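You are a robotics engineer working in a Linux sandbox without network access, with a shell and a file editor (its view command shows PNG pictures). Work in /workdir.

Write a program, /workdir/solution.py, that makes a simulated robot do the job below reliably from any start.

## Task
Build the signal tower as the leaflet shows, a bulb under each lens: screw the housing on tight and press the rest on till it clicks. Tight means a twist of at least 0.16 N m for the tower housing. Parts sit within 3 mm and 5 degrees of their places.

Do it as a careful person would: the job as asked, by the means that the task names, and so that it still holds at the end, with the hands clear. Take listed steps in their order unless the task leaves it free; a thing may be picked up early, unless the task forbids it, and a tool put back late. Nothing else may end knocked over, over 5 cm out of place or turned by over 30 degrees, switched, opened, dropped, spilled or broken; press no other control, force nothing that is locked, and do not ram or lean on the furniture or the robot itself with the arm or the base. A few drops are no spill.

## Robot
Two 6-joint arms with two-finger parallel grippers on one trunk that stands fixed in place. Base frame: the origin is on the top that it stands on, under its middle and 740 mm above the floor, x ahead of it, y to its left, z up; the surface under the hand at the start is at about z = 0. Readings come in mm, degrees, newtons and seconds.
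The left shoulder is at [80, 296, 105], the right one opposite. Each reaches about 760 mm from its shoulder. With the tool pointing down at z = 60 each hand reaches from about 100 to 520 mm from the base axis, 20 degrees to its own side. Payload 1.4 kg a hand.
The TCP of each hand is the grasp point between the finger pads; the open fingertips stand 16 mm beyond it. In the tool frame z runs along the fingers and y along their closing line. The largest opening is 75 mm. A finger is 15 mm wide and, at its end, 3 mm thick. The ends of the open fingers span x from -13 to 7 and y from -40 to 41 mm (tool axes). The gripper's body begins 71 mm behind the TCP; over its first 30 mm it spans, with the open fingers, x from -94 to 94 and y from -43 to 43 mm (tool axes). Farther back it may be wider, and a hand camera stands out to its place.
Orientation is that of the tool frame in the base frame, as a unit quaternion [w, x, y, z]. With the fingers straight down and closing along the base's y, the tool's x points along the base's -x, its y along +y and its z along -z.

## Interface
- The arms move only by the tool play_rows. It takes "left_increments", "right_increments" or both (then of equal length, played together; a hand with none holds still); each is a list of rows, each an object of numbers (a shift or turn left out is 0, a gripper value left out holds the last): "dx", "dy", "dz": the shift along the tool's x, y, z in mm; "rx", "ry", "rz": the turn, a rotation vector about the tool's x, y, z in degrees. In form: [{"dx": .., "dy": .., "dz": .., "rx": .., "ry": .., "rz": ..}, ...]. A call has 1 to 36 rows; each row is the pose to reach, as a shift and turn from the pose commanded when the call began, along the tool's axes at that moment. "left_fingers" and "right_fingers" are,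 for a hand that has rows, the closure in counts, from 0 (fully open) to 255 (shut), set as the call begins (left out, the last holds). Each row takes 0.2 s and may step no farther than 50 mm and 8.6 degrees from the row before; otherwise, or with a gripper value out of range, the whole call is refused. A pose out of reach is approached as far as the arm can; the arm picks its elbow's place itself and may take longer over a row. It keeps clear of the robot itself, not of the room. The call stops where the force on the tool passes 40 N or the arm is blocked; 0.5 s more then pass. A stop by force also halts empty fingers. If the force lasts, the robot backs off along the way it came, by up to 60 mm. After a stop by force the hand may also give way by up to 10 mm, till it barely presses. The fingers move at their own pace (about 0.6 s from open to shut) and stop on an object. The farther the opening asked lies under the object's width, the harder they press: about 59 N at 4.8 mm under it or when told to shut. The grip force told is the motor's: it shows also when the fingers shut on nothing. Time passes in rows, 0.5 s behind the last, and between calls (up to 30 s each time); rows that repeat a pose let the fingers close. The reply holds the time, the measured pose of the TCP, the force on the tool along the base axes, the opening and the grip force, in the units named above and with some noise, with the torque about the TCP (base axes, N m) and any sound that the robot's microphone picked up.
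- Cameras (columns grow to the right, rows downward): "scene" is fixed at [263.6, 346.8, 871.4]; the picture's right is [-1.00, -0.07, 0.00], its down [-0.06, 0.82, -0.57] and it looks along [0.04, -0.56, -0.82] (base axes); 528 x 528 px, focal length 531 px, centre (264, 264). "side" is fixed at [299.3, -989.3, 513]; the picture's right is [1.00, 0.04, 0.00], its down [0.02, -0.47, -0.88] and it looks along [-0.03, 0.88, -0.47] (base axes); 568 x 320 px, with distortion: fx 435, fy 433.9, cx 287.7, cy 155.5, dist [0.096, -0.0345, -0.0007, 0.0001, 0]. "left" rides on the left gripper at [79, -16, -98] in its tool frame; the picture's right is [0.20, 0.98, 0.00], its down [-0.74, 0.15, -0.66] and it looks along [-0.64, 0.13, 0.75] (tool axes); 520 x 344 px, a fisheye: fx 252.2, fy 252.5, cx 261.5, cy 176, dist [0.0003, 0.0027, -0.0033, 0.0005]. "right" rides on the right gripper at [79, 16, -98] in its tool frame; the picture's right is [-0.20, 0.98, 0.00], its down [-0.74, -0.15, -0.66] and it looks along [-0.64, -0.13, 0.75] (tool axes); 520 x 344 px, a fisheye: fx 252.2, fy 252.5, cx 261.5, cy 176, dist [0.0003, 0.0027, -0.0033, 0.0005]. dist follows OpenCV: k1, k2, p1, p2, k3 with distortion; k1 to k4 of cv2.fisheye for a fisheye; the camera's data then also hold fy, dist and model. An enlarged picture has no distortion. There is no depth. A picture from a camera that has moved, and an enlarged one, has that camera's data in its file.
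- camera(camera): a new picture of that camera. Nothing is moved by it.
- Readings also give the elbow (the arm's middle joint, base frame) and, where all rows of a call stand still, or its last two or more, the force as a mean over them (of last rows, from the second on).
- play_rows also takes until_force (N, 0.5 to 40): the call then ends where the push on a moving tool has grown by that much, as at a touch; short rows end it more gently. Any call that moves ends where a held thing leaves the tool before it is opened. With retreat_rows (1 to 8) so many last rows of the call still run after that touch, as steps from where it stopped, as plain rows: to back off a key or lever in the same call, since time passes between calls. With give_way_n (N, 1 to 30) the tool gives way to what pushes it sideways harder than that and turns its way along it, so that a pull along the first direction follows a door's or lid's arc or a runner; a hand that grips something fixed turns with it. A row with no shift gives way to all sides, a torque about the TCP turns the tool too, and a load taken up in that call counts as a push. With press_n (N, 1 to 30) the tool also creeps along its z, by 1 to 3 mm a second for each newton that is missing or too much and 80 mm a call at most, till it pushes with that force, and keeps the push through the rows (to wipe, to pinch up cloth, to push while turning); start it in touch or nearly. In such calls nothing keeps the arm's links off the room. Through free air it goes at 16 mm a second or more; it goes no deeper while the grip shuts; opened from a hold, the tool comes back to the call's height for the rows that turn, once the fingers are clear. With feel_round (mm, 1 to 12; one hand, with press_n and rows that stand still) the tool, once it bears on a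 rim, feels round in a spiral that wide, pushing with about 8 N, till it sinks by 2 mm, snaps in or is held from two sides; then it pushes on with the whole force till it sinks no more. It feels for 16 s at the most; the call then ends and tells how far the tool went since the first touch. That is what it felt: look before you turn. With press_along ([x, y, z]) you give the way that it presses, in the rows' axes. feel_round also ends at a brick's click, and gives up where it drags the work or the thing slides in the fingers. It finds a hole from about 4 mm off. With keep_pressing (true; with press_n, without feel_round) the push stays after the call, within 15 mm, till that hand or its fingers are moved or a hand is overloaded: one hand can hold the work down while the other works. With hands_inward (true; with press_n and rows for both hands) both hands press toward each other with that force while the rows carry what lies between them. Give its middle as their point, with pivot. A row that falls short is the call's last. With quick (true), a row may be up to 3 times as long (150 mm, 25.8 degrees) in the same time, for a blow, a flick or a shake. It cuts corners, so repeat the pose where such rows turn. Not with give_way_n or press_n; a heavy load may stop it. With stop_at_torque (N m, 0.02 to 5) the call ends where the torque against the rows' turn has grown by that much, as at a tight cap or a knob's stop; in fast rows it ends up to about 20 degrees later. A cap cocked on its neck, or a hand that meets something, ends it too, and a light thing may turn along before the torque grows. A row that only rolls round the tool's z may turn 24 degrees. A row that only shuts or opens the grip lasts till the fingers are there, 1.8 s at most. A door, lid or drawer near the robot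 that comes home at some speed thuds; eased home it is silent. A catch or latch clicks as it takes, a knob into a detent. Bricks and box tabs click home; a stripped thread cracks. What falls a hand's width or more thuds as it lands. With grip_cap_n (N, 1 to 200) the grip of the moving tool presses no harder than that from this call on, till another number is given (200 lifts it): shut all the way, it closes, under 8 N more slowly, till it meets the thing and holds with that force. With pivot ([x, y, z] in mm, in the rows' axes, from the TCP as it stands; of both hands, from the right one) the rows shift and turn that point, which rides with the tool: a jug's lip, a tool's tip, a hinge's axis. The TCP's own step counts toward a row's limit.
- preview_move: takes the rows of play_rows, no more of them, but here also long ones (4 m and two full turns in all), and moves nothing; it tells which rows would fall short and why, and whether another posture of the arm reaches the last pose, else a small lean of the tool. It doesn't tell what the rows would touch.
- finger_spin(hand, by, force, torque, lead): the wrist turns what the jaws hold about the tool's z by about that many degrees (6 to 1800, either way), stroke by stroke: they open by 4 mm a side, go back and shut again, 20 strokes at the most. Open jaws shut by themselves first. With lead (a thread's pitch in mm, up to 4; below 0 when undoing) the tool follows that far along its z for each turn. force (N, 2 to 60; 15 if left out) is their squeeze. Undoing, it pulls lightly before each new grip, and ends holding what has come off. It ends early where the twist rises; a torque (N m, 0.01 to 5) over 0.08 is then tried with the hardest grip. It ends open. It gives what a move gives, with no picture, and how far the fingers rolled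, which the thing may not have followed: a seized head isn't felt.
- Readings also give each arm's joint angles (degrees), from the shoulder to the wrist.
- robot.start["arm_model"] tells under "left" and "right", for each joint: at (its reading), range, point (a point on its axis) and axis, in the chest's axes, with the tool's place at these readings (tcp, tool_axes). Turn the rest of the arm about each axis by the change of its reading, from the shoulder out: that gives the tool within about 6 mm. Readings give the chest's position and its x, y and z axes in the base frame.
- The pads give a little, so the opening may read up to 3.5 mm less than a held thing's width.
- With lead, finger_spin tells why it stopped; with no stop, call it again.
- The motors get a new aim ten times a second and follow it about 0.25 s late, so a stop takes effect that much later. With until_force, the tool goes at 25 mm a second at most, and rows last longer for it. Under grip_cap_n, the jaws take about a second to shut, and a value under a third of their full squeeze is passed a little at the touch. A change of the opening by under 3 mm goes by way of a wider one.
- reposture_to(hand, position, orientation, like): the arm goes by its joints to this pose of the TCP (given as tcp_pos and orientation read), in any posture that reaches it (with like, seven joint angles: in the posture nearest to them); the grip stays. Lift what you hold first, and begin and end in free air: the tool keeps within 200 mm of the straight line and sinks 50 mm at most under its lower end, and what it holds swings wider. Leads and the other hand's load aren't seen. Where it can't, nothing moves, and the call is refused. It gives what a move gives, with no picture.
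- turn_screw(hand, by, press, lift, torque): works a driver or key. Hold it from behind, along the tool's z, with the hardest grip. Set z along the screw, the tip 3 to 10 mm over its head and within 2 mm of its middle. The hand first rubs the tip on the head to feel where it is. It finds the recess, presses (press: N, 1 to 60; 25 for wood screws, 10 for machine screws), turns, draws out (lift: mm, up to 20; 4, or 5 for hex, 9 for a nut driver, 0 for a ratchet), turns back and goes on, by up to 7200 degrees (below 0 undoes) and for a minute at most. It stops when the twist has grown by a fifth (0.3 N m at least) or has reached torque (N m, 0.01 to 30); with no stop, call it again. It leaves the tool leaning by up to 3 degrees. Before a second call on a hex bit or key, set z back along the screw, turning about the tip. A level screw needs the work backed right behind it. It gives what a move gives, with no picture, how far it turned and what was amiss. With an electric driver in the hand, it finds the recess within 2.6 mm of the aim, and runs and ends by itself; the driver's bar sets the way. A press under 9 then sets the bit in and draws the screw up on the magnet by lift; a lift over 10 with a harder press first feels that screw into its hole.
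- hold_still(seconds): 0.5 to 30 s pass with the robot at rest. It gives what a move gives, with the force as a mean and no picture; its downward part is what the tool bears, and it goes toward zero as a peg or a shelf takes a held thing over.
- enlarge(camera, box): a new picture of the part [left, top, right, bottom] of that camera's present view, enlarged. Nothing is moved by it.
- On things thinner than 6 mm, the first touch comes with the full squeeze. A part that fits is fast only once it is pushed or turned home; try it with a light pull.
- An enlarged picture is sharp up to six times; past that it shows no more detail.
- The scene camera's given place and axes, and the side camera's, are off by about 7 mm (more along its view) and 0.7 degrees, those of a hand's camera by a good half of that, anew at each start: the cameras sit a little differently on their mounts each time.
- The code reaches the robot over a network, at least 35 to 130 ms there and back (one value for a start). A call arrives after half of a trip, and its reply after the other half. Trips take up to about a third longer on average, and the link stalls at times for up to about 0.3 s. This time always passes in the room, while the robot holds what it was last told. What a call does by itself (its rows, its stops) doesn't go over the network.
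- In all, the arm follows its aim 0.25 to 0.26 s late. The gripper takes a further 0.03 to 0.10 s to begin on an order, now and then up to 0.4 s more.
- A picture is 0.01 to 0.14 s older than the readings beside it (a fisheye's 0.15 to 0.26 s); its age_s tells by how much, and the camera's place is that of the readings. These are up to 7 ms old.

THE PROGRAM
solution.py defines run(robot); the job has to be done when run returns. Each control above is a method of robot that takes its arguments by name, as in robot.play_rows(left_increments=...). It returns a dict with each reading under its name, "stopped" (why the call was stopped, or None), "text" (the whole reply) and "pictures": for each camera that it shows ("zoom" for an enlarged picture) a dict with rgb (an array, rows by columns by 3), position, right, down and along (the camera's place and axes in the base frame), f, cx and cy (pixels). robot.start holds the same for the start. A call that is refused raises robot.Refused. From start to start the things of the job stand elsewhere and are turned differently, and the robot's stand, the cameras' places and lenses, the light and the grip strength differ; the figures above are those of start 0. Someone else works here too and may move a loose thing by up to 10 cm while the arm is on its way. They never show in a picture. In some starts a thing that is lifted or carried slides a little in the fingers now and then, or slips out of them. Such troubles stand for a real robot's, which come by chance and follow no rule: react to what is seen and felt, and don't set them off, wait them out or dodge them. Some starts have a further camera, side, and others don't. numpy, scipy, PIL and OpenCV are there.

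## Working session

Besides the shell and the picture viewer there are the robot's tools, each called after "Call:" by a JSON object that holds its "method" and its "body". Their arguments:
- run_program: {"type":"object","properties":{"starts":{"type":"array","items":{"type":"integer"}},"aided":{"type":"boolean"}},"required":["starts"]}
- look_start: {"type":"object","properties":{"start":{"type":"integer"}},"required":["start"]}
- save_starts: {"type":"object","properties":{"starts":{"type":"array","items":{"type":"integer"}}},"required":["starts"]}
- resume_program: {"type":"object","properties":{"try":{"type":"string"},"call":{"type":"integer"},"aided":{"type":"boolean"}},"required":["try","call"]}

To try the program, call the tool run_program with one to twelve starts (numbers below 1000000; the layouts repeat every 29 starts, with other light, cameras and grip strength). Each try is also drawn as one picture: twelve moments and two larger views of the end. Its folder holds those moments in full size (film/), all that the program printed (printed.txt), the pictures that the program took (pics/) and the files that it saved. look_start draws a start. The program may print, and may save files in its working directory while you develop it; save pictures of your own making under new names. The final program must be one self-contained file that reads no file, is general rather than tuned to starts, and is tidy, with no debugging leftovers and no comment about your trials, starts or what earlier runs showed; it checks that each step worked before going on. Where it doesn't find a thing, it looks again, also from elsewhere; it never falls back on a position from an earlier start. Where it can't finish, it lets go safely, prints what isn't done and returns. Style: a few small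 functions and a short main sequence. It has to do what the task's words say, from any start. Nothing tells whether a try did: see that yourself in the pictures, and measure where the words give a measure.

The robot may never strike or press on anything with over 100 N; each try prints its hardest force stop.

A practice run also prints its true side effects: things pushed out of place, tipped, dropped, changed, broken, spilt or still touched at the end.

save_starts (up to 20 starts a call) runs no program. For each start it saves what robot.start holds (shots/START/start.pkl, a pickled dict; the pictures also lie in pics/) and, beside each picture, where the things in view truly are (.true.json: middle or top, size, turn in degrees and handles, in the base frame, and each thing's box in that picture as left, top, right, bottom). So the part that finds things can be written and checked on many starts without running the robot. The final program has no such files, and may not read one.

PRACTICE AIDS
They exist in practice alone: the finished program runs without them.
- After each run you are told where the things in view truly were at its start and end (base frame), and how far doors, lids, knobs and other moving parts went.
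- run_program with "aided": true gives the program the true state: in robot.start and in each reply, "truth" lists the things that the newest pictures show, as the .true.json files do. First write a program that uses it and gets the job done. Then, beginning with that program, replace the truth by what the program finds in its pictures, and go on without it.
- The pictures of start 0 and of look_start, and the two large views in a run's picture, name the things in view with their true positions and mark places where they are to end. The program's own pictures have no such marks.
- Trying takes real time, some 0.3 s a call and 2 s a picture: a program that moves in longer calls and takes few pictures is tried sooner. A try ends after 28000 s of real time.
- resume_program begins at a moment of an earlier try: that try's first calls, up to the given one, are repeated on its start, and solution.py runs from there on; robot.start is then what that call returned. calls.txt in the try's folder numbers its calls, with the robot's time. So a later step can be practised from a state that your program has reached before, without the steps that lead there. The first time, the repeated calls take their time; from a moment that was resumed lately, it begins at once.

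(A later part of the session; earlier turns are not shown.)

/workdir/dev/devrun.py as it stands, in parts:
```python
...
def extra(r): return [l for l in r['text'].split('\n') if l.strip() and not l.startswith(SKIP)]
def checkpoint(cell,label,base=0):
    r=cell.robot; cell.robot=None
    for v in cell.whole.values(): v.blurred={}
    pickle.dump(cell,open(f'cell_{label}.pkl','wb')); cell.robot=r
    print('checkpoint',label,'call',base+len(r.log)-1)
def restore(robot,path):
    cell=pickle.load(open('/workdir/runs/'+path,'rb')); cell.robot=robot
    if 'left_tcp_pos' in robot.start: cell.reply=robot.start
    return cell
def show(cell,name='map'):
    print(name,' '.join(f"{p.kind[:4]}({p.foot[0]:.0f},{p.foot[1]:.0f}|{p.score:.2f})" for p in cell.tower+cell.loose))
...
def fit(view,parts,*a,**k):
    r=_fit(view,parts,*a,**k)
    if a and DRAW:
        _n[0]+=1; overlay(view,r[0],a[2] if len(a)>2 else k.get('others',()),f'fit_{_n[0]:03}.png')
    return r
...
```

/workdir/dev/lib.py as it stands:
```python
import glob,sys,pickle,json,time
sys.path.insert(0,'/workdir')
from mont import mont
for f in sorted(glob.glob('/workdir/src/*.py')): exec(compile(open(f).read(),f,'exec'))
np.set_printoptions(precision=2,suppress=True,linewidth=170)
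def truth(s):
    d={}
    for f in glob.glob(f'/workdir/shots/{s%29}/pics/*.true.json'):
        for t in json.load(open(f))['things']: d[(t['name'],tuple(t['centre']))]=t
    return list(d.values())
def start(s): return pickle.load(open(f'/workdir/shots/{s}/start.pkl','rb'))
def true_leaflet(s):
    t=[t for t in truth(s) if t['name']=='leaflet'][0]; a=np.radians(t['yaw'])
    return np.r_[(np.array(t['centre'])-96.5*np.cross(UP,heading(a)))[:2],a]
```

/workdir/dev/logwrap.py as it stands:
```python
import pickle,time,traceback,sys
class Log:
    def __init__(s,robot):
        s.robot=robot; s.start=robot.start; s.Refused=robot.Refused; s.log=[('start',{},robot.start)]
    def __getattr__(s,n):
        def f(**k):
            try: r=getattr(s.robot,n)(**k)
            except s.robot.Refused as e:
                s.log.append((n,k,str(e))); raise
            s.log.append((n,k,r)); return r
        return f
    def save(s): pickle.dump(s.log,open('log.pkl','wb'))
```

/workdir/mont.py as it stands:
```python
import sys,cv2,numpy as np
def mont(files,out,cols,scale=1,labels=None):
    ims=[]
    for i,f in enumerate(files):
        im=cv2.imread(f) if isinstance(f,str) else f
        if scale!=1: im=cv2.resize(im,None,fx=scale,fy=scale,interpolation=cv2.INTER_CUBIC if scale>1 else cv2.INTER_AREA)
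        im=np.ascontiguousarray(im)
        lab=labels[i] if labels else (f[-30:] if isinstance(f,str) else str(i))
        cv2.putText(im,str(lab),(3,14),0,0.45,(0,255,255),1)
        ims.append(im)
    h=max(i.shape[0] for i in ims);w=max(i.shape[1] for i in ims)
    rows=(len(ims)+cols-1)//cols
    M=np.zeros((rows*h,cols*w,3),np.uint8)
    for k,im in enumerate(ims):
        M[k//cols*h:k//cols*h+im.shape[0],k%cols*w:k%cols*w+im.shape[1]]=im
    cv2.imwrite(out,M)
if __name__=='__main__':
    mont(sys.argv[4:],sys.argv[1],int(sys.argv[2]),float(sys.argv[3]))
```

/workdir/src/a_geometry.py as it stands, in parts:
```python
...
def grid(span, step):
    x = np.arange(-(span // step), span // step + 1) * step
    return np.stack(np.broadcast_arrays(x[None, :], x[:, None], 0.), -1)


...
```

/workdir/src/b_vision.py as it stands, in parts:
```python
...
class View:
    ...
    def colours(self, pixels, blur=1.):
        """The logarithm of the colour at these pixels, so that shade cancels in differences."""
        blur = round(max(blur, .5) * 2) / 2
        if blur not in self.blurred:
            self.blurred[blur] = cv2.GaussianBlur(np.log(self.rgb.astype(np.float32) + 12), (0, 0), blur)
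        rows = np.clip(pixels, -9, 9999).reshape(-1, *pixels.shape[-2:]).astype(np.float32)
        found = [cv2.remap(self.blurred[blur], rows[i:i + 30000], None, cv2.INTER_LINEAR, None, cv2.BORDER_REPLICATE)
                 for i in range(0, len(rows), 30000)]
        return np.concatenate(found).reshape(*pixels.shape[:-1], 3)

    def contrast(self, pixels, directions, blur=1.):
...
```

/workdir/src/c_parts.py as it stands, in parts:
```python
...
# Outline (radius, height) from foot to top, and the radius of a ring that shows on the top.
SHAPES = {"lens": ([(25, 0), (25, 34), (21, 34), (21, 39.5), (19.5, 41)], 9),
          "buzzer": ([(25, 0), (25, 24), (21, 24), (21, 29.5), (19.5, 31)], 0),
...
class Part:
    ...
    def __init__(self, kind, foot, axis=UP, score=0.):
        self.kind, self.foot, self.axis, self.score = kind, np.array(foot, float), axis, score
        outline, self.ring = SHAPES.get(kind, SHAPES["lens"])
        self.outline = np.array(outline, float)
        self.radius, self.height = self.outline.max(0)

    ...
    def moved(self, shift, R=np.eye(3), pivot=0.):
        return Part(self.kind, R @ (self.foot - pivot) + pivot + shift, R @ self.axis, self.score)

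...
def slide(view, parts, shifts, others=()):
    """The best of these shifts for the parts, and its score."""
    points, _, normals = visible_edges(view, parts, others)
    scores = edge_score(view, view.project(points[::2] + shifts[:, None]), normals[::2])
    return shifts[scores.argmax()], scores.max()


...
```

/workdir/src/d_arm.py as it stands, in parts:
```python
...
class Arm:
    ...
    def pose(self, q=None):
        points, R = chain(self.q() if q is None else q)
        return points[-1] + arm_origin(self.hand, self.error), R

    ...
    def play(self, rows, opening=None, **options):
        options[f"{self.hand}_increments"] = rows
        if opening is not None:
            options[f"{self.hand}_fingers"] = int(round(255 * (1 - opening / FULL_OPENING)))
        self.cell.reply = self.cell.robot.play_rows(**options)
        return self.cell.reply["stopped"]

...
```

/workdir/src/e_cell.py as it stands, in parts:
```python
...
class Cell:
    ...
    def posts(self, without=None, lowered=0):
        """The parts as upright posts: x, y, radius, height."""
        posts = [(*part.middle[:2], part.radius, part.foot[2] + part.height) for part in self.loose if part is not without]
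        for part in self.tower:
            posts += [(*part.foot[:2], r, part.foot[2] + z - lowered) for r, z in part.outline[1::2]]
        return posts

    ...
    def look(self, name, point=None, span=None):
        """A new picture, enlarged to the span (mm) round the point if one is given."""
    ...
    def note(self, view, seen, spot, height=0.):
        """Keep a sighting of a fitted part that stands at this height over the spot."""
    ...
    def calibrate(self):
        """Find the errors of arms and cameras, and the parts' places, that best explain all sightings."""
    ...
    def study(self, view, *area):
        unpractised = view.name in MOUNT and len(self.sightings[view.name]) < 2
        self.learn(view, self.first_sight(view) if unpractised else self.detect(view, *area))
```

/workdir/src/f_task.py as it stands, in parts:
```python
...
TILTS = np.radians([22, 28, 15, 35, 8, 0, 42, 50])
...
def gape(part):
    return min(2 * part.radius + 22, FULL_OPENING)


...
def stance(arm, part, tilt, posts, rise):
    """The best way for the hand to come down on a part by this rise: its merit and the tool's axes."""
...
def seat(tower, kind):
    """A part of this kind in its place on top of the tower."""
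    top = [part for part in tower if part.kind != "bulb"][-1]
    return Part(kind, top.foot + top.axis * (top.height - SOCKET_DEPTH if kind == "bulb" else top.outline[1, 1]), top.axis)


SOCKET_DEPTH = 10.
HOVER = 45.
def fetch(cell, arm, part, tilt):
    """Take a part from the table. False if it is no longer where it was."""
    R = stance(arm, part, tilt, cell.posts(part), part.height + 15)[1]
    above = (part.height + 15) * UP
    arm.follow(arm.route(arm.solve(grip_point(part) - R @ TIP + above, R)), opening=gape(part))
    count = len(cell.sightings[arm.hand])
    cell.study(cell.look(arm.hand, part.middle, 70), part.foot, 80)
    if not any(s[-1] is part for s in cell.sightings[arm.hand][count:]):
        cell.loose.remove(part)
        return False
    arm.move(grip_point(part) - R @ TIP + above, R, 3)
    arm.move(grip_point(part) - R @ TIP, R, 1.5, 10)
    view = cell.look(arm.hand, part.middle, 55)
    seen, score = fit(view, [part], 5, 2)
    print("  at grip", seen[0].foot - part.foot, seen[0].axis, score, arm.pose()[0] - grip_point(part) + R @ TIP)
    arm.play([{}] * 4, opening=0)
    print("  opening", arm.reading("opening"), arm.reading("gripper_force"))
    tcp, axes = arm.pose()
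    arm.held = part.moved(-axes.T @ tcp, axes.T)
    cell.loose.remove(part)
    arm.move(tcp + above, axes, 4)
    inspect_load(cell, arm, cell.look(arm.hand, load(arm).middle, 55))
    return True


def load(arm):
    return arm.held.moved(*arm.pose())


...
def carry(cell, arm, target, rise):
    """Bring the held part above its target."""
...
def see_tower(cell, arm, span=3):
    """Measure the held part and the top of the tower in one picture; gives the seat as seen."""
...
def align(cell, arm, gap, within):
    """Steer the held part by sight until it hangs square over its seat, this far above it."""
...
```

```bash
cd /workdir/dev; python3 - <<'E'
p='/workdir/src/b_vision.py'; s=open(p).read()
s=s.replace('''        rows = np.clip(pixels, -9, 9999).reshape(-1, *pixels.shape[-2:]).astype(np.float32)
        found = [cv2.remap(self.blurred[blur], rows[i:i + 30000], None, cv2.INTER_LINEAR, None, cv2.BORDER_REPLICATE)
                 for i in range(0, len(rows), 30000)]
        return np.concatenate(found).reshape(*pixels.shape[:-1], 3)
''','''        count = pixels.size // 2
        rows = np.zeros((count // 1024 + 1, 1024, 2), np.float32)
        rows.reshape(-1, 2)[:count] = np.clip(pixels, -9, 9999).reshape(-1, 2)
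        found = cv2.remap(self.blurred[blur], rows, None, cv2.INTER_LINEAR, None, cv2.BORDER_REPLICATE)
        return found.reshape(-1, 3)[:count].reshape(*pixels.shape[:-1], 3)
''')
open(p,'w').write(s)
E
python3 t16.py | tail -32; cd ..; python3 - <<'E'
import cv2,sys
sys.path.insert(0,'/workdir')
from mont import mont
def crop(f,x,y,w,k): 
    im=cv2.imread(f); return cv2.resize(cv2.getRectSubPix(im,(w,w),(x,y)),(k,k),interpolation=cv2.INTER_CUBIC)
R='runs/007_start14/pics/'
mont([crop(R+'018_zoom.png',278,168,110,440),crop(R+'004_zoom.png',220,275,120,440),crop(R+'012_zoom.png',220,280,340,440),crop(R+'016_zoom.png',352,85,190,440),
 crop('runs/014_start14/pics/115_zoom.png',260,275,230,440),crop('runs/014_start14/pics/113_zoom.png',245,300,200,440),crop(R+'022_zoom.png',280,180,130,440),crop(R+'023_zoom.png',272,182,160,440)],'v/a.png',4)
E
```

```text
   flank 25.0 0.0-34.0 dr -0.39 iqr 0.59 contrast 0.28
   flank 21.0 34.0-39.5 dr 0.06 iqr 0.20 contrast 1.00
bulb 14
   (7.0,0.0) dr 0.16 dz -0.59 support 0.20 contrast 0.20
   (7.0,8.0) dr 0.00 dz 0.00 support nan contrast nan
   (8.0,8.0) dr 0.18 dz 0.39 support 0.35 contrast 0.19
   (8.0,24.5) dr 0.50 dz -0.20 support 0.55 contrast 0.59
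   (6.5,26.0) dr 0.49 dz -0.09 support 0.37 contrast 0.16
   (3.8,26.0) dr -0.02 dz -0.03 support 0.55 contrast 0.62
   flank 7.0 0.0-8.0 dr 0.28 iqr 0.49 contrast 0.23
   flank 8.0 8.0-24.5 dr -0.03 iqr 0.52 contrast 0.40
buzzer 2
   (25.0,0.0) dr 0.04 dz 0.44 support 0.60 contrast 1.07
   (25.0,24.0) dr -0.03 dz -0.67 support 0.46 contrast 0.89
   (21.0,24.0) dr 0.00 dz 0.14 support 0.60 contrast 0.66
   (21.0,29.5) dr -0.09 dz -0.12 support 0.51 contrast 0.56
   (19.5,31.0) dr -0.11 dz -0.13 support 0.56 contrast 0.60
   flank 25.0 0.0-24.0 dr -0.08 iqr 0.42 contrast 0.88
   flank 21.0 24.0-29.5 dr -0.06 iqr 0.25 contrast 0.42
cap 3
   (25.0,0.0) dr -0.00 dz -0.05 support 0.40 contrast 0.14
   (25.0,17.0) dr 0.09 dz -1.14 support 0.20 contrast 0.36
   (23.0,19.0) dr 0.46 dz -1.28 support 0.38 contrast 0.31
   flank 25.0 0.0-17.0 dr 0.01 iqr 0.16 contrast 0.35
base 4
   (45.0,0.0) dr 0.01 dz -0.14 support 0.40 contrast 1.31
   (45.0,8.0) dr -0.12 dz 0.03 support 0.16 contrast 0.44
   (20.0,8.0) dr 0.09 dz 0.16 support 0.33 contrast 0.38
   (20.0,18.5) dr -0.12 dz -0.17 support 0.20 contrast 0.09
   (18.5,20.0) dr -0.03 dz -0.13 support 0.12 contrast 0.03
   flank 45.0 0.0-8.0 dr 0.08 iqr 0.36 contrast 0.40
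   flank 20.0 8.0-18.5 dr -0.08 iqr 0.43 contrast 0.11/workdir/dev/t16.py:38: RuntimeWarning: Mean of empty slice.
  print(f'   ({r},{z}) dr {x[0]:.2f} dz {x[1]:.2f} support {w.mean():.2f} contrast {np.median(g):.2f}')
numpy/_core/_methods.py:144: RuntimeWarning: invalid value encountered in scalar divide
  ret = ret.dtype.type(ret / rcount)
numpy/_core/fromnumeric.py:3860: RuntimeWarning: Mean of empty slice.
  return _methods._mean(a, axis=axis, dtype=dtype,
numpy/_core/_methods.py:144: RuntimeWarning: invalid value encountered in divide
  ret = ret.dtype.type(ret / rcount)
```

View /workdir/v/a.png

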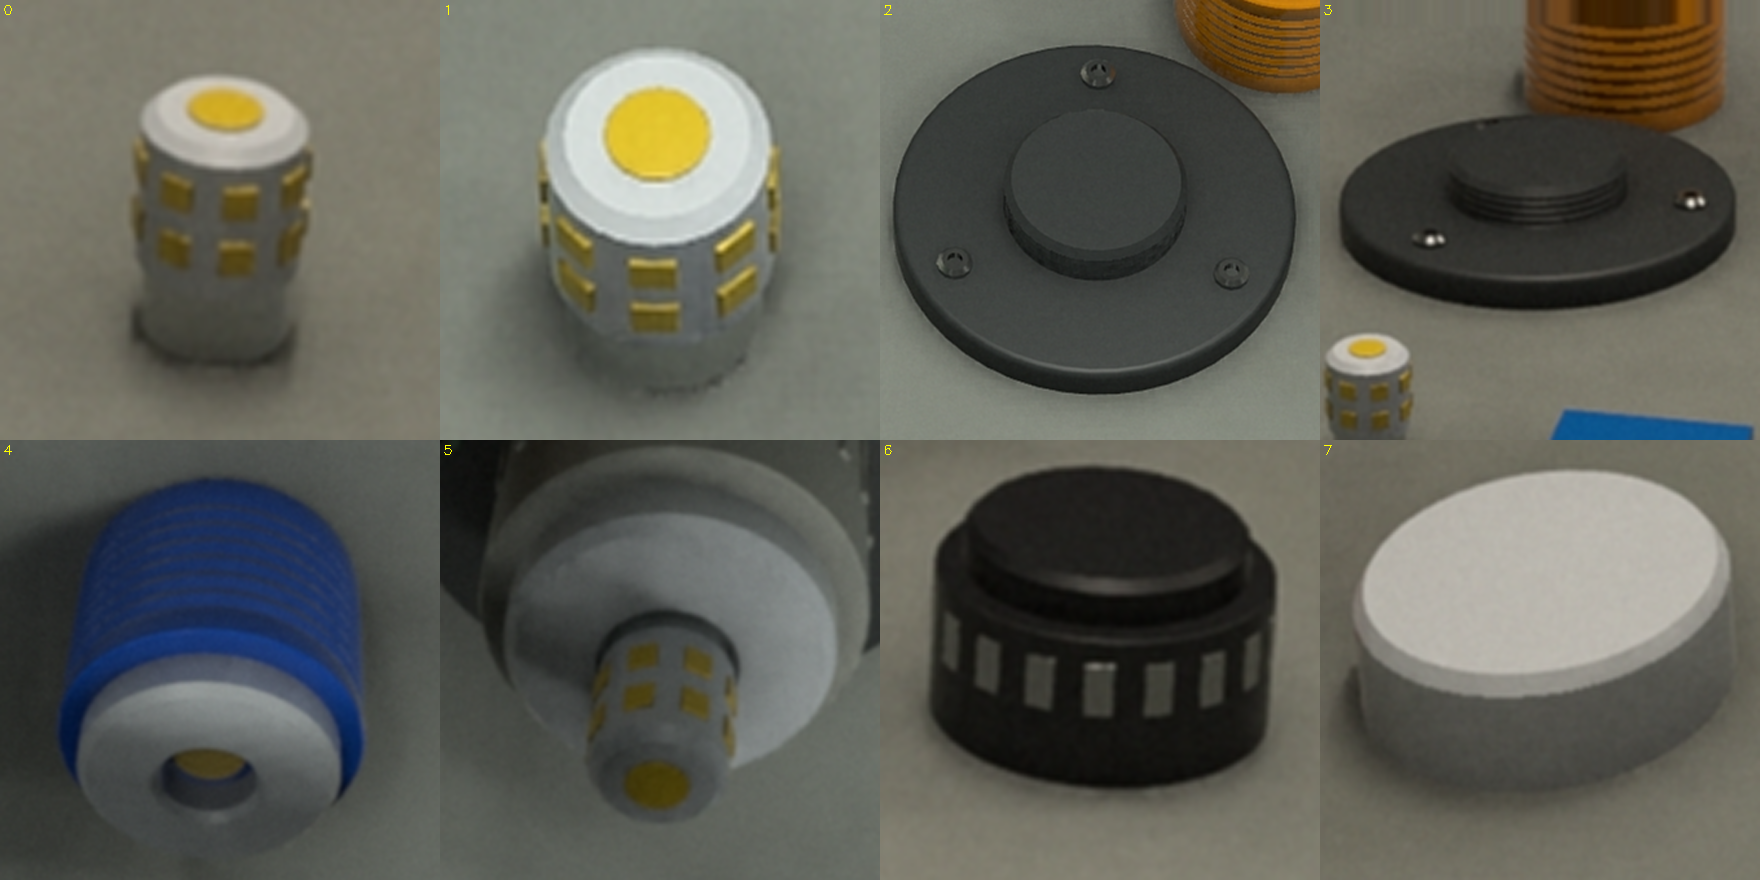

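```bash
cd /workdir; python3 - <<'E'
p='/workdir/src/c_parts.py'; s=open(p).read()
a=s.index('SHAPES = {'); b=s.index('HUES =')
s=s[:a]+'''SHAPES = {"lens": ([(24.9, 0), (24.9, 33.3), (21, 34), (21, 39.4), (19.5, 41)], 9),
          "buzzer": ([(25, 0), (25, 23.3), (21, 24), (21, 29.4), (19.5, 31)], 0),
          "cap": ([(25, 0), (25, 16), (23.2, 18)], 0),
          "bulb": ([(7.25, 0), (7.25, 8.3), (8.25, 8.3), (8.25, 24.3), (6.9, 26)], 3.8),
          "base": ([(45, 0), (45, 7.3), (20, 8), (20, 18.4), (18.5, 20)], 0)}
'''+s[b:]
open(p,'w').write(s)
p='/workdir/src/f_task.py'; s=open(p).read()
s=s.replace("top.outline[1, 1]","top.outline[2, 1]").replace("SOCKET_DEPTH = 10.","SOCKET_DEPTH = 6.3")
s=s.replace('''    count = len(cell.sightings[arm.hand])
    cell.study(cell.look(arm.hand, part.middle, 70), part.foot, 80)
    if not any(s[-1] is part for s in cell.sightings[arm.hand][count:]):
        cell.loose.remove(part)
        return False
''','''    view = cell.look(arm.hand, part.middle, 60)
    shift = slide(view, [part], grid(15, 1.5).reshape(-1, 3))[0]
    (seen,), score = fit(view, [part.moved(shift)], 20, 3)
    print("  hover", seen.foot - part.foot, round(score, 2))
    if score < .45:
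        cell.loose.remove(part)
        return False
    cell.note(view, seen, part)
    cell.calibrate()
''')
open(p,'w').write(s)
p='/workdir/dev/devrun.py'; s=open(p).read()
s=s.replace("    return cell\n","    for p in cell.loose+cell.tower+[a.held for a in cell.arms if a.held]: p.__init__(p.kind,p.foot,p.axis,p.score)\n    return cell\n",1)
open(p,'w').write(s)
E
cd dev; python3 t16.py 2>/dev/null | tail -22; cd ..
cat > solution.py <<'E'
import sys; sys.path.insert(0,'/workdir/dev')
from devrun import *
def rep(cell,arm,what):
    r=cell.reply; print(what,r['t'],arm.pose()[0],r[arm.hand+'_force'],r[arm.hand+'_opening'],r['stopped'],extra(r))
def tru(robot,near):
    for n,k,r in robot.log[::-1]:
        if n in('enlarge','camera'):
            print('  truth',[(t['name'][-4:],t['foot_top_z'],t['tilt']) for t in r['truth'] if np.hypot(*(np.array(t['centre'][:2])-near[:2]))<30][-2:]); return
def run(robot):
    robot=Log(robot); cell=restore(robot,'014_start14/cell_onbulb.pkl'); arm=cell.arms[0]
    try:
        arm.play([{}]*3,opening=gape(arm.held)); arm.held=None
        cell.tower.append(seat(cell.tower,'bulb'))
        tcp,R=arm.pose(); arm.shift(tcp+45*UP,R)
        for kind in ('blue',):
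            opts=[(stance(arm,p,TILTS[0],cell.posts(p),56)[0],i) for i,p in enumerate(cell.loose) if p.kind==kind]
            part=cell.loose[max(opts)[1]]; print(kind,part.foot,opts)
            fetch(cell,arm,part,TILTS[0])
            carry(cell,arm,seat(cell.tower,kind),40)
            if kind!='bulb': align(cell,arm,36,2.5)
            t=align(cell,arm,11,1.2)
            checkpoint(cell,'over'+kind,86)
            rep(cell,arm,'before')
            along=[float(x) for x in -UP@arm.pose()[1]]
            for n,o in ((3,{}),(6,{}),(10,{}),(14,{}),(20,{})):
                arm.play([{}]*8,press_n=n,press_along=along,**o); rep(cell,arm,n)
                top=see_tower(cell,arm)[1]; print(load(arm).foot-seat(top,kind).foot); tru(robot,t.foot)
                if 'snap' in cell.reply['text']: break
            checkpoint(cell,'on'+kind,86)
            arm.play([{}]*3,opening=gape(arm.held)); arm.held=None
            cell.tower.append(seat(cell.tower,kind))
            tcp,R=arm.pose(); arm.shift(tcp+45*UP,R)
            cell.look('left',cell.tower[-1].middle,60); tru(robot,t.foot)
    finally: robot.save()
E
```

```text
   flank 8.25 8.3-24.3 dr -0.00 iqr 0.58 contrast 0.39
buzzer 2
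   (25.0,0.0) dr 0.01 dz 0.48 support 0.60 contrast 1.07
   (25.0,23.3) dr 0.03 dz -0.09 support 0.56 contrast 0.86
   (21.0,24.0) dr -0.02 dz 0.13 support 0.58 contrast 0.67
   (21.0,29.4) dr -0.12 dz -0.05 support 0.52 contrast 0.51
   (19.5,31.0) dr -0.13 dz -0.11 support 0.55 contrast 0.59
   flank 25.0 0.0-23.3 dr -0.13 iqr 0.34 contrast 0.87
   flank 21.0 24.0-29.4 dr -0.05 iqr 0.27 contrast 0.43
cap 3
   (25.0,0.0) dr -0.17 dz -0.02 support 0.32 contrast 0.14
   (25.0,16.0) dr 0.06 dz -0.70 support 0.48 contrast 0.53
   (23.2,18.0) dr 0.32 dz -0.26 support 0.52 contrast 0.36
   flank 25.0 0.0-16.0 dr -0.02 iqr 0.16 contrast 0.34
base 4
   (45.0,0.0) dr 0.06 dz -0.06 support 0.39 contrast 1.31
   (45.0,7.3) dr 0.23 dz -0.12 support 0.22 contrast 0.62
   (20.0,8.0) dr 0.14 dz 0.27 support 0.29 contrast 0.38
   (20.0,18.4) dr -0.07 dz -0.01 support 0.21 contrast 0.09
   (18.5,20.0) dr -0.07 dz -0.14 support 0.13 contrast 0.03
   flank 45.0 0.0-7.3 dr 0.06 iqr 0.47 contrast 0.39
   flank 20.0 8.0-18.4 dr -0.06 iqr 0.60 contrast 0.10
```

Call:
{"method": "resume_program", "body": {"try": "014_start14", "call": 86, "aided": true}}

```text
start 14: the program ran to its end; ended at 308 s after 26 calls; force stops 0; side effects: none; picture: runs/015_start14/film.png
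truly, at the start (base frame, mm): tower housing middle [249.0, 247.0, 21.0], turned -4.0 degrees; led bulb middle [610.0, 313.0, 13.0], turned -157.0 degrees; lens middle [207.0, 48.0, 21.0], turned 125.0 degrees; led bulb middle [445.0, 291.0, 13.0], turned 76.0 degrees; lens middle [503.0, 223.0, 21.0], turned -176.0 degrees; led bulb middle [370.0, 498.0, 13.0], turned -165.0 degrees; lens middle [296.0, 162.0, 21.0], turned 82.0 degrees; led bulb middle [608.0, 258.0, 13.0], turned -22.0 degrees; lens middle [694.0, 341.0, 21.0], turned 160.0 degrees; buzzer middle [264.0, 366.0, 16.0], turned 177.0 degrees; tower cap middle [639.0, 413.0, 10.0], turned -175.0 degrees; leaflet middle [590.0, 37.0, 133.0], turned -138.0 degrees
truly, at the end (base frame, mm): tower housing middle [354.0, 212.0, 29.0], turned 30.0 degrees; led bulb middle [610.0, 313.0, 13.0], turned -157.0 degrees; lens middle [354.0, 212.0, 63.0], turned 175.0 degrees; led bulb middle [445.0, 291.0, 13.0], turned 76.0 degrees; lens middle [503.0, 223.0, 21.0], turned -176.0 degrees; led bulb middle [354.0, 212.0, 56.0], turned 145.0 degrees; lens middle [296.0, 159.0, 21.0], turned 83.0 degrees; led bulb middle [608.0, 258.0, 13.0], turned -22.0 degrees; lens middle [694.0, 341.0, 21.0], turned 160.0 degrees; buzzer middle [264.0, 366.0, 16.0], turned 177.0 degrees; tower cap middle [639.0, 413.0, 10.0], turned -175.0 degrees; leaflet middle [590.0, 37.0, 133.0], turned -138.0 degrees
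blue [210.38  46.3    0.  ] [(np.float64(-2.148500124079834), 3)]
  hover [-1.07  0.96  3.69] 0.79
  at grip [ 0.35 -0.74 -0.3 ] [-0.01  0.01  1.  ] 0.4856973 [ 0.27 -0.05 -0.4 ]
  opening 48.7 53.0
  held [ 4.13 -0.47 21.2 ] [-0.37  0.01 -0.93] 0.72 48.7
  held [ 4.83 -0.94 20.88] [-0.38  0.02 -0.92] 0.73 48.7
  tower [-1.31 -0.42  1.3 ] [-0. -0.  1.] 0.68
  miss [-0.45  0.93 -3.84] 0.7
  held [ 4.87 -0.49 20.84] [-0.38  0.01 -0.93] 0.73 48.7
  tower [-0.98  0.18  1.17] [0.02 0.   1.  ] 0.72
  miss [-0.    0.08  1.4 ] 0.3
  held [ 4.9  -0.52 20.86] [-0.38  0.01 -0.92] 0.72 48.7
  tower [-1.05  0.17  1.2 ] [0.02 0.   1.  ] 0.71
  miss [ -0.05   0.11 -23.54] 0.3
  held [ 4.6  -0.64 20.62] [-0.37  0.01 -0.93] 0.74 48.7
  tower [-2.14 -0.29  2.29] [-0.01  0.    1.  ] 0.76
  miss [ 0.11 -0.44  0.35] 0.7
checkpoint overblue call 105
before 299.6 [350.3  214.82  75.75] [1.4, 0.2, 0.5] 48.7 None []
3 302.0 [351.79 213.98  67.05] [1.3, 0.4, 0.1] 48.7 None []
  held [ 5.59 -0.78 20.21] [-0.38  0.01 -0.92] 0.71 48.7
  tower [ 0.72 -0.56  0.55] [-0.   -0.02  1.  ] 0.7
[-2.36 -0.11  3.7 ]
  truth [('lens', [45.0, 87.0], 1), ('bulb', [43.0, 69.0], 0)]
6 304.5 [352.19 214.3   63.07] [1.1, 0.3, 8.9] 48.7 None ['heard: snap']
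  held [ 4.62 -1.2  20.55] [-0.39  0.02 -0.92] 0.74 48.7
  tower [-2.1  -0.89  2.26] [ 0.01 -0.    1.  ] 0.75
[ 1.88 -0.09 -1.91]
  truth [('lens', [42.0, 84.0], 1), ('bulb', [43.0, 69.0], 0)]
checkpoint onblue call 109
  truth [('lens', [42.0, 83.0], 0), ('bulb', [43.0, 69.0], 0)]
```

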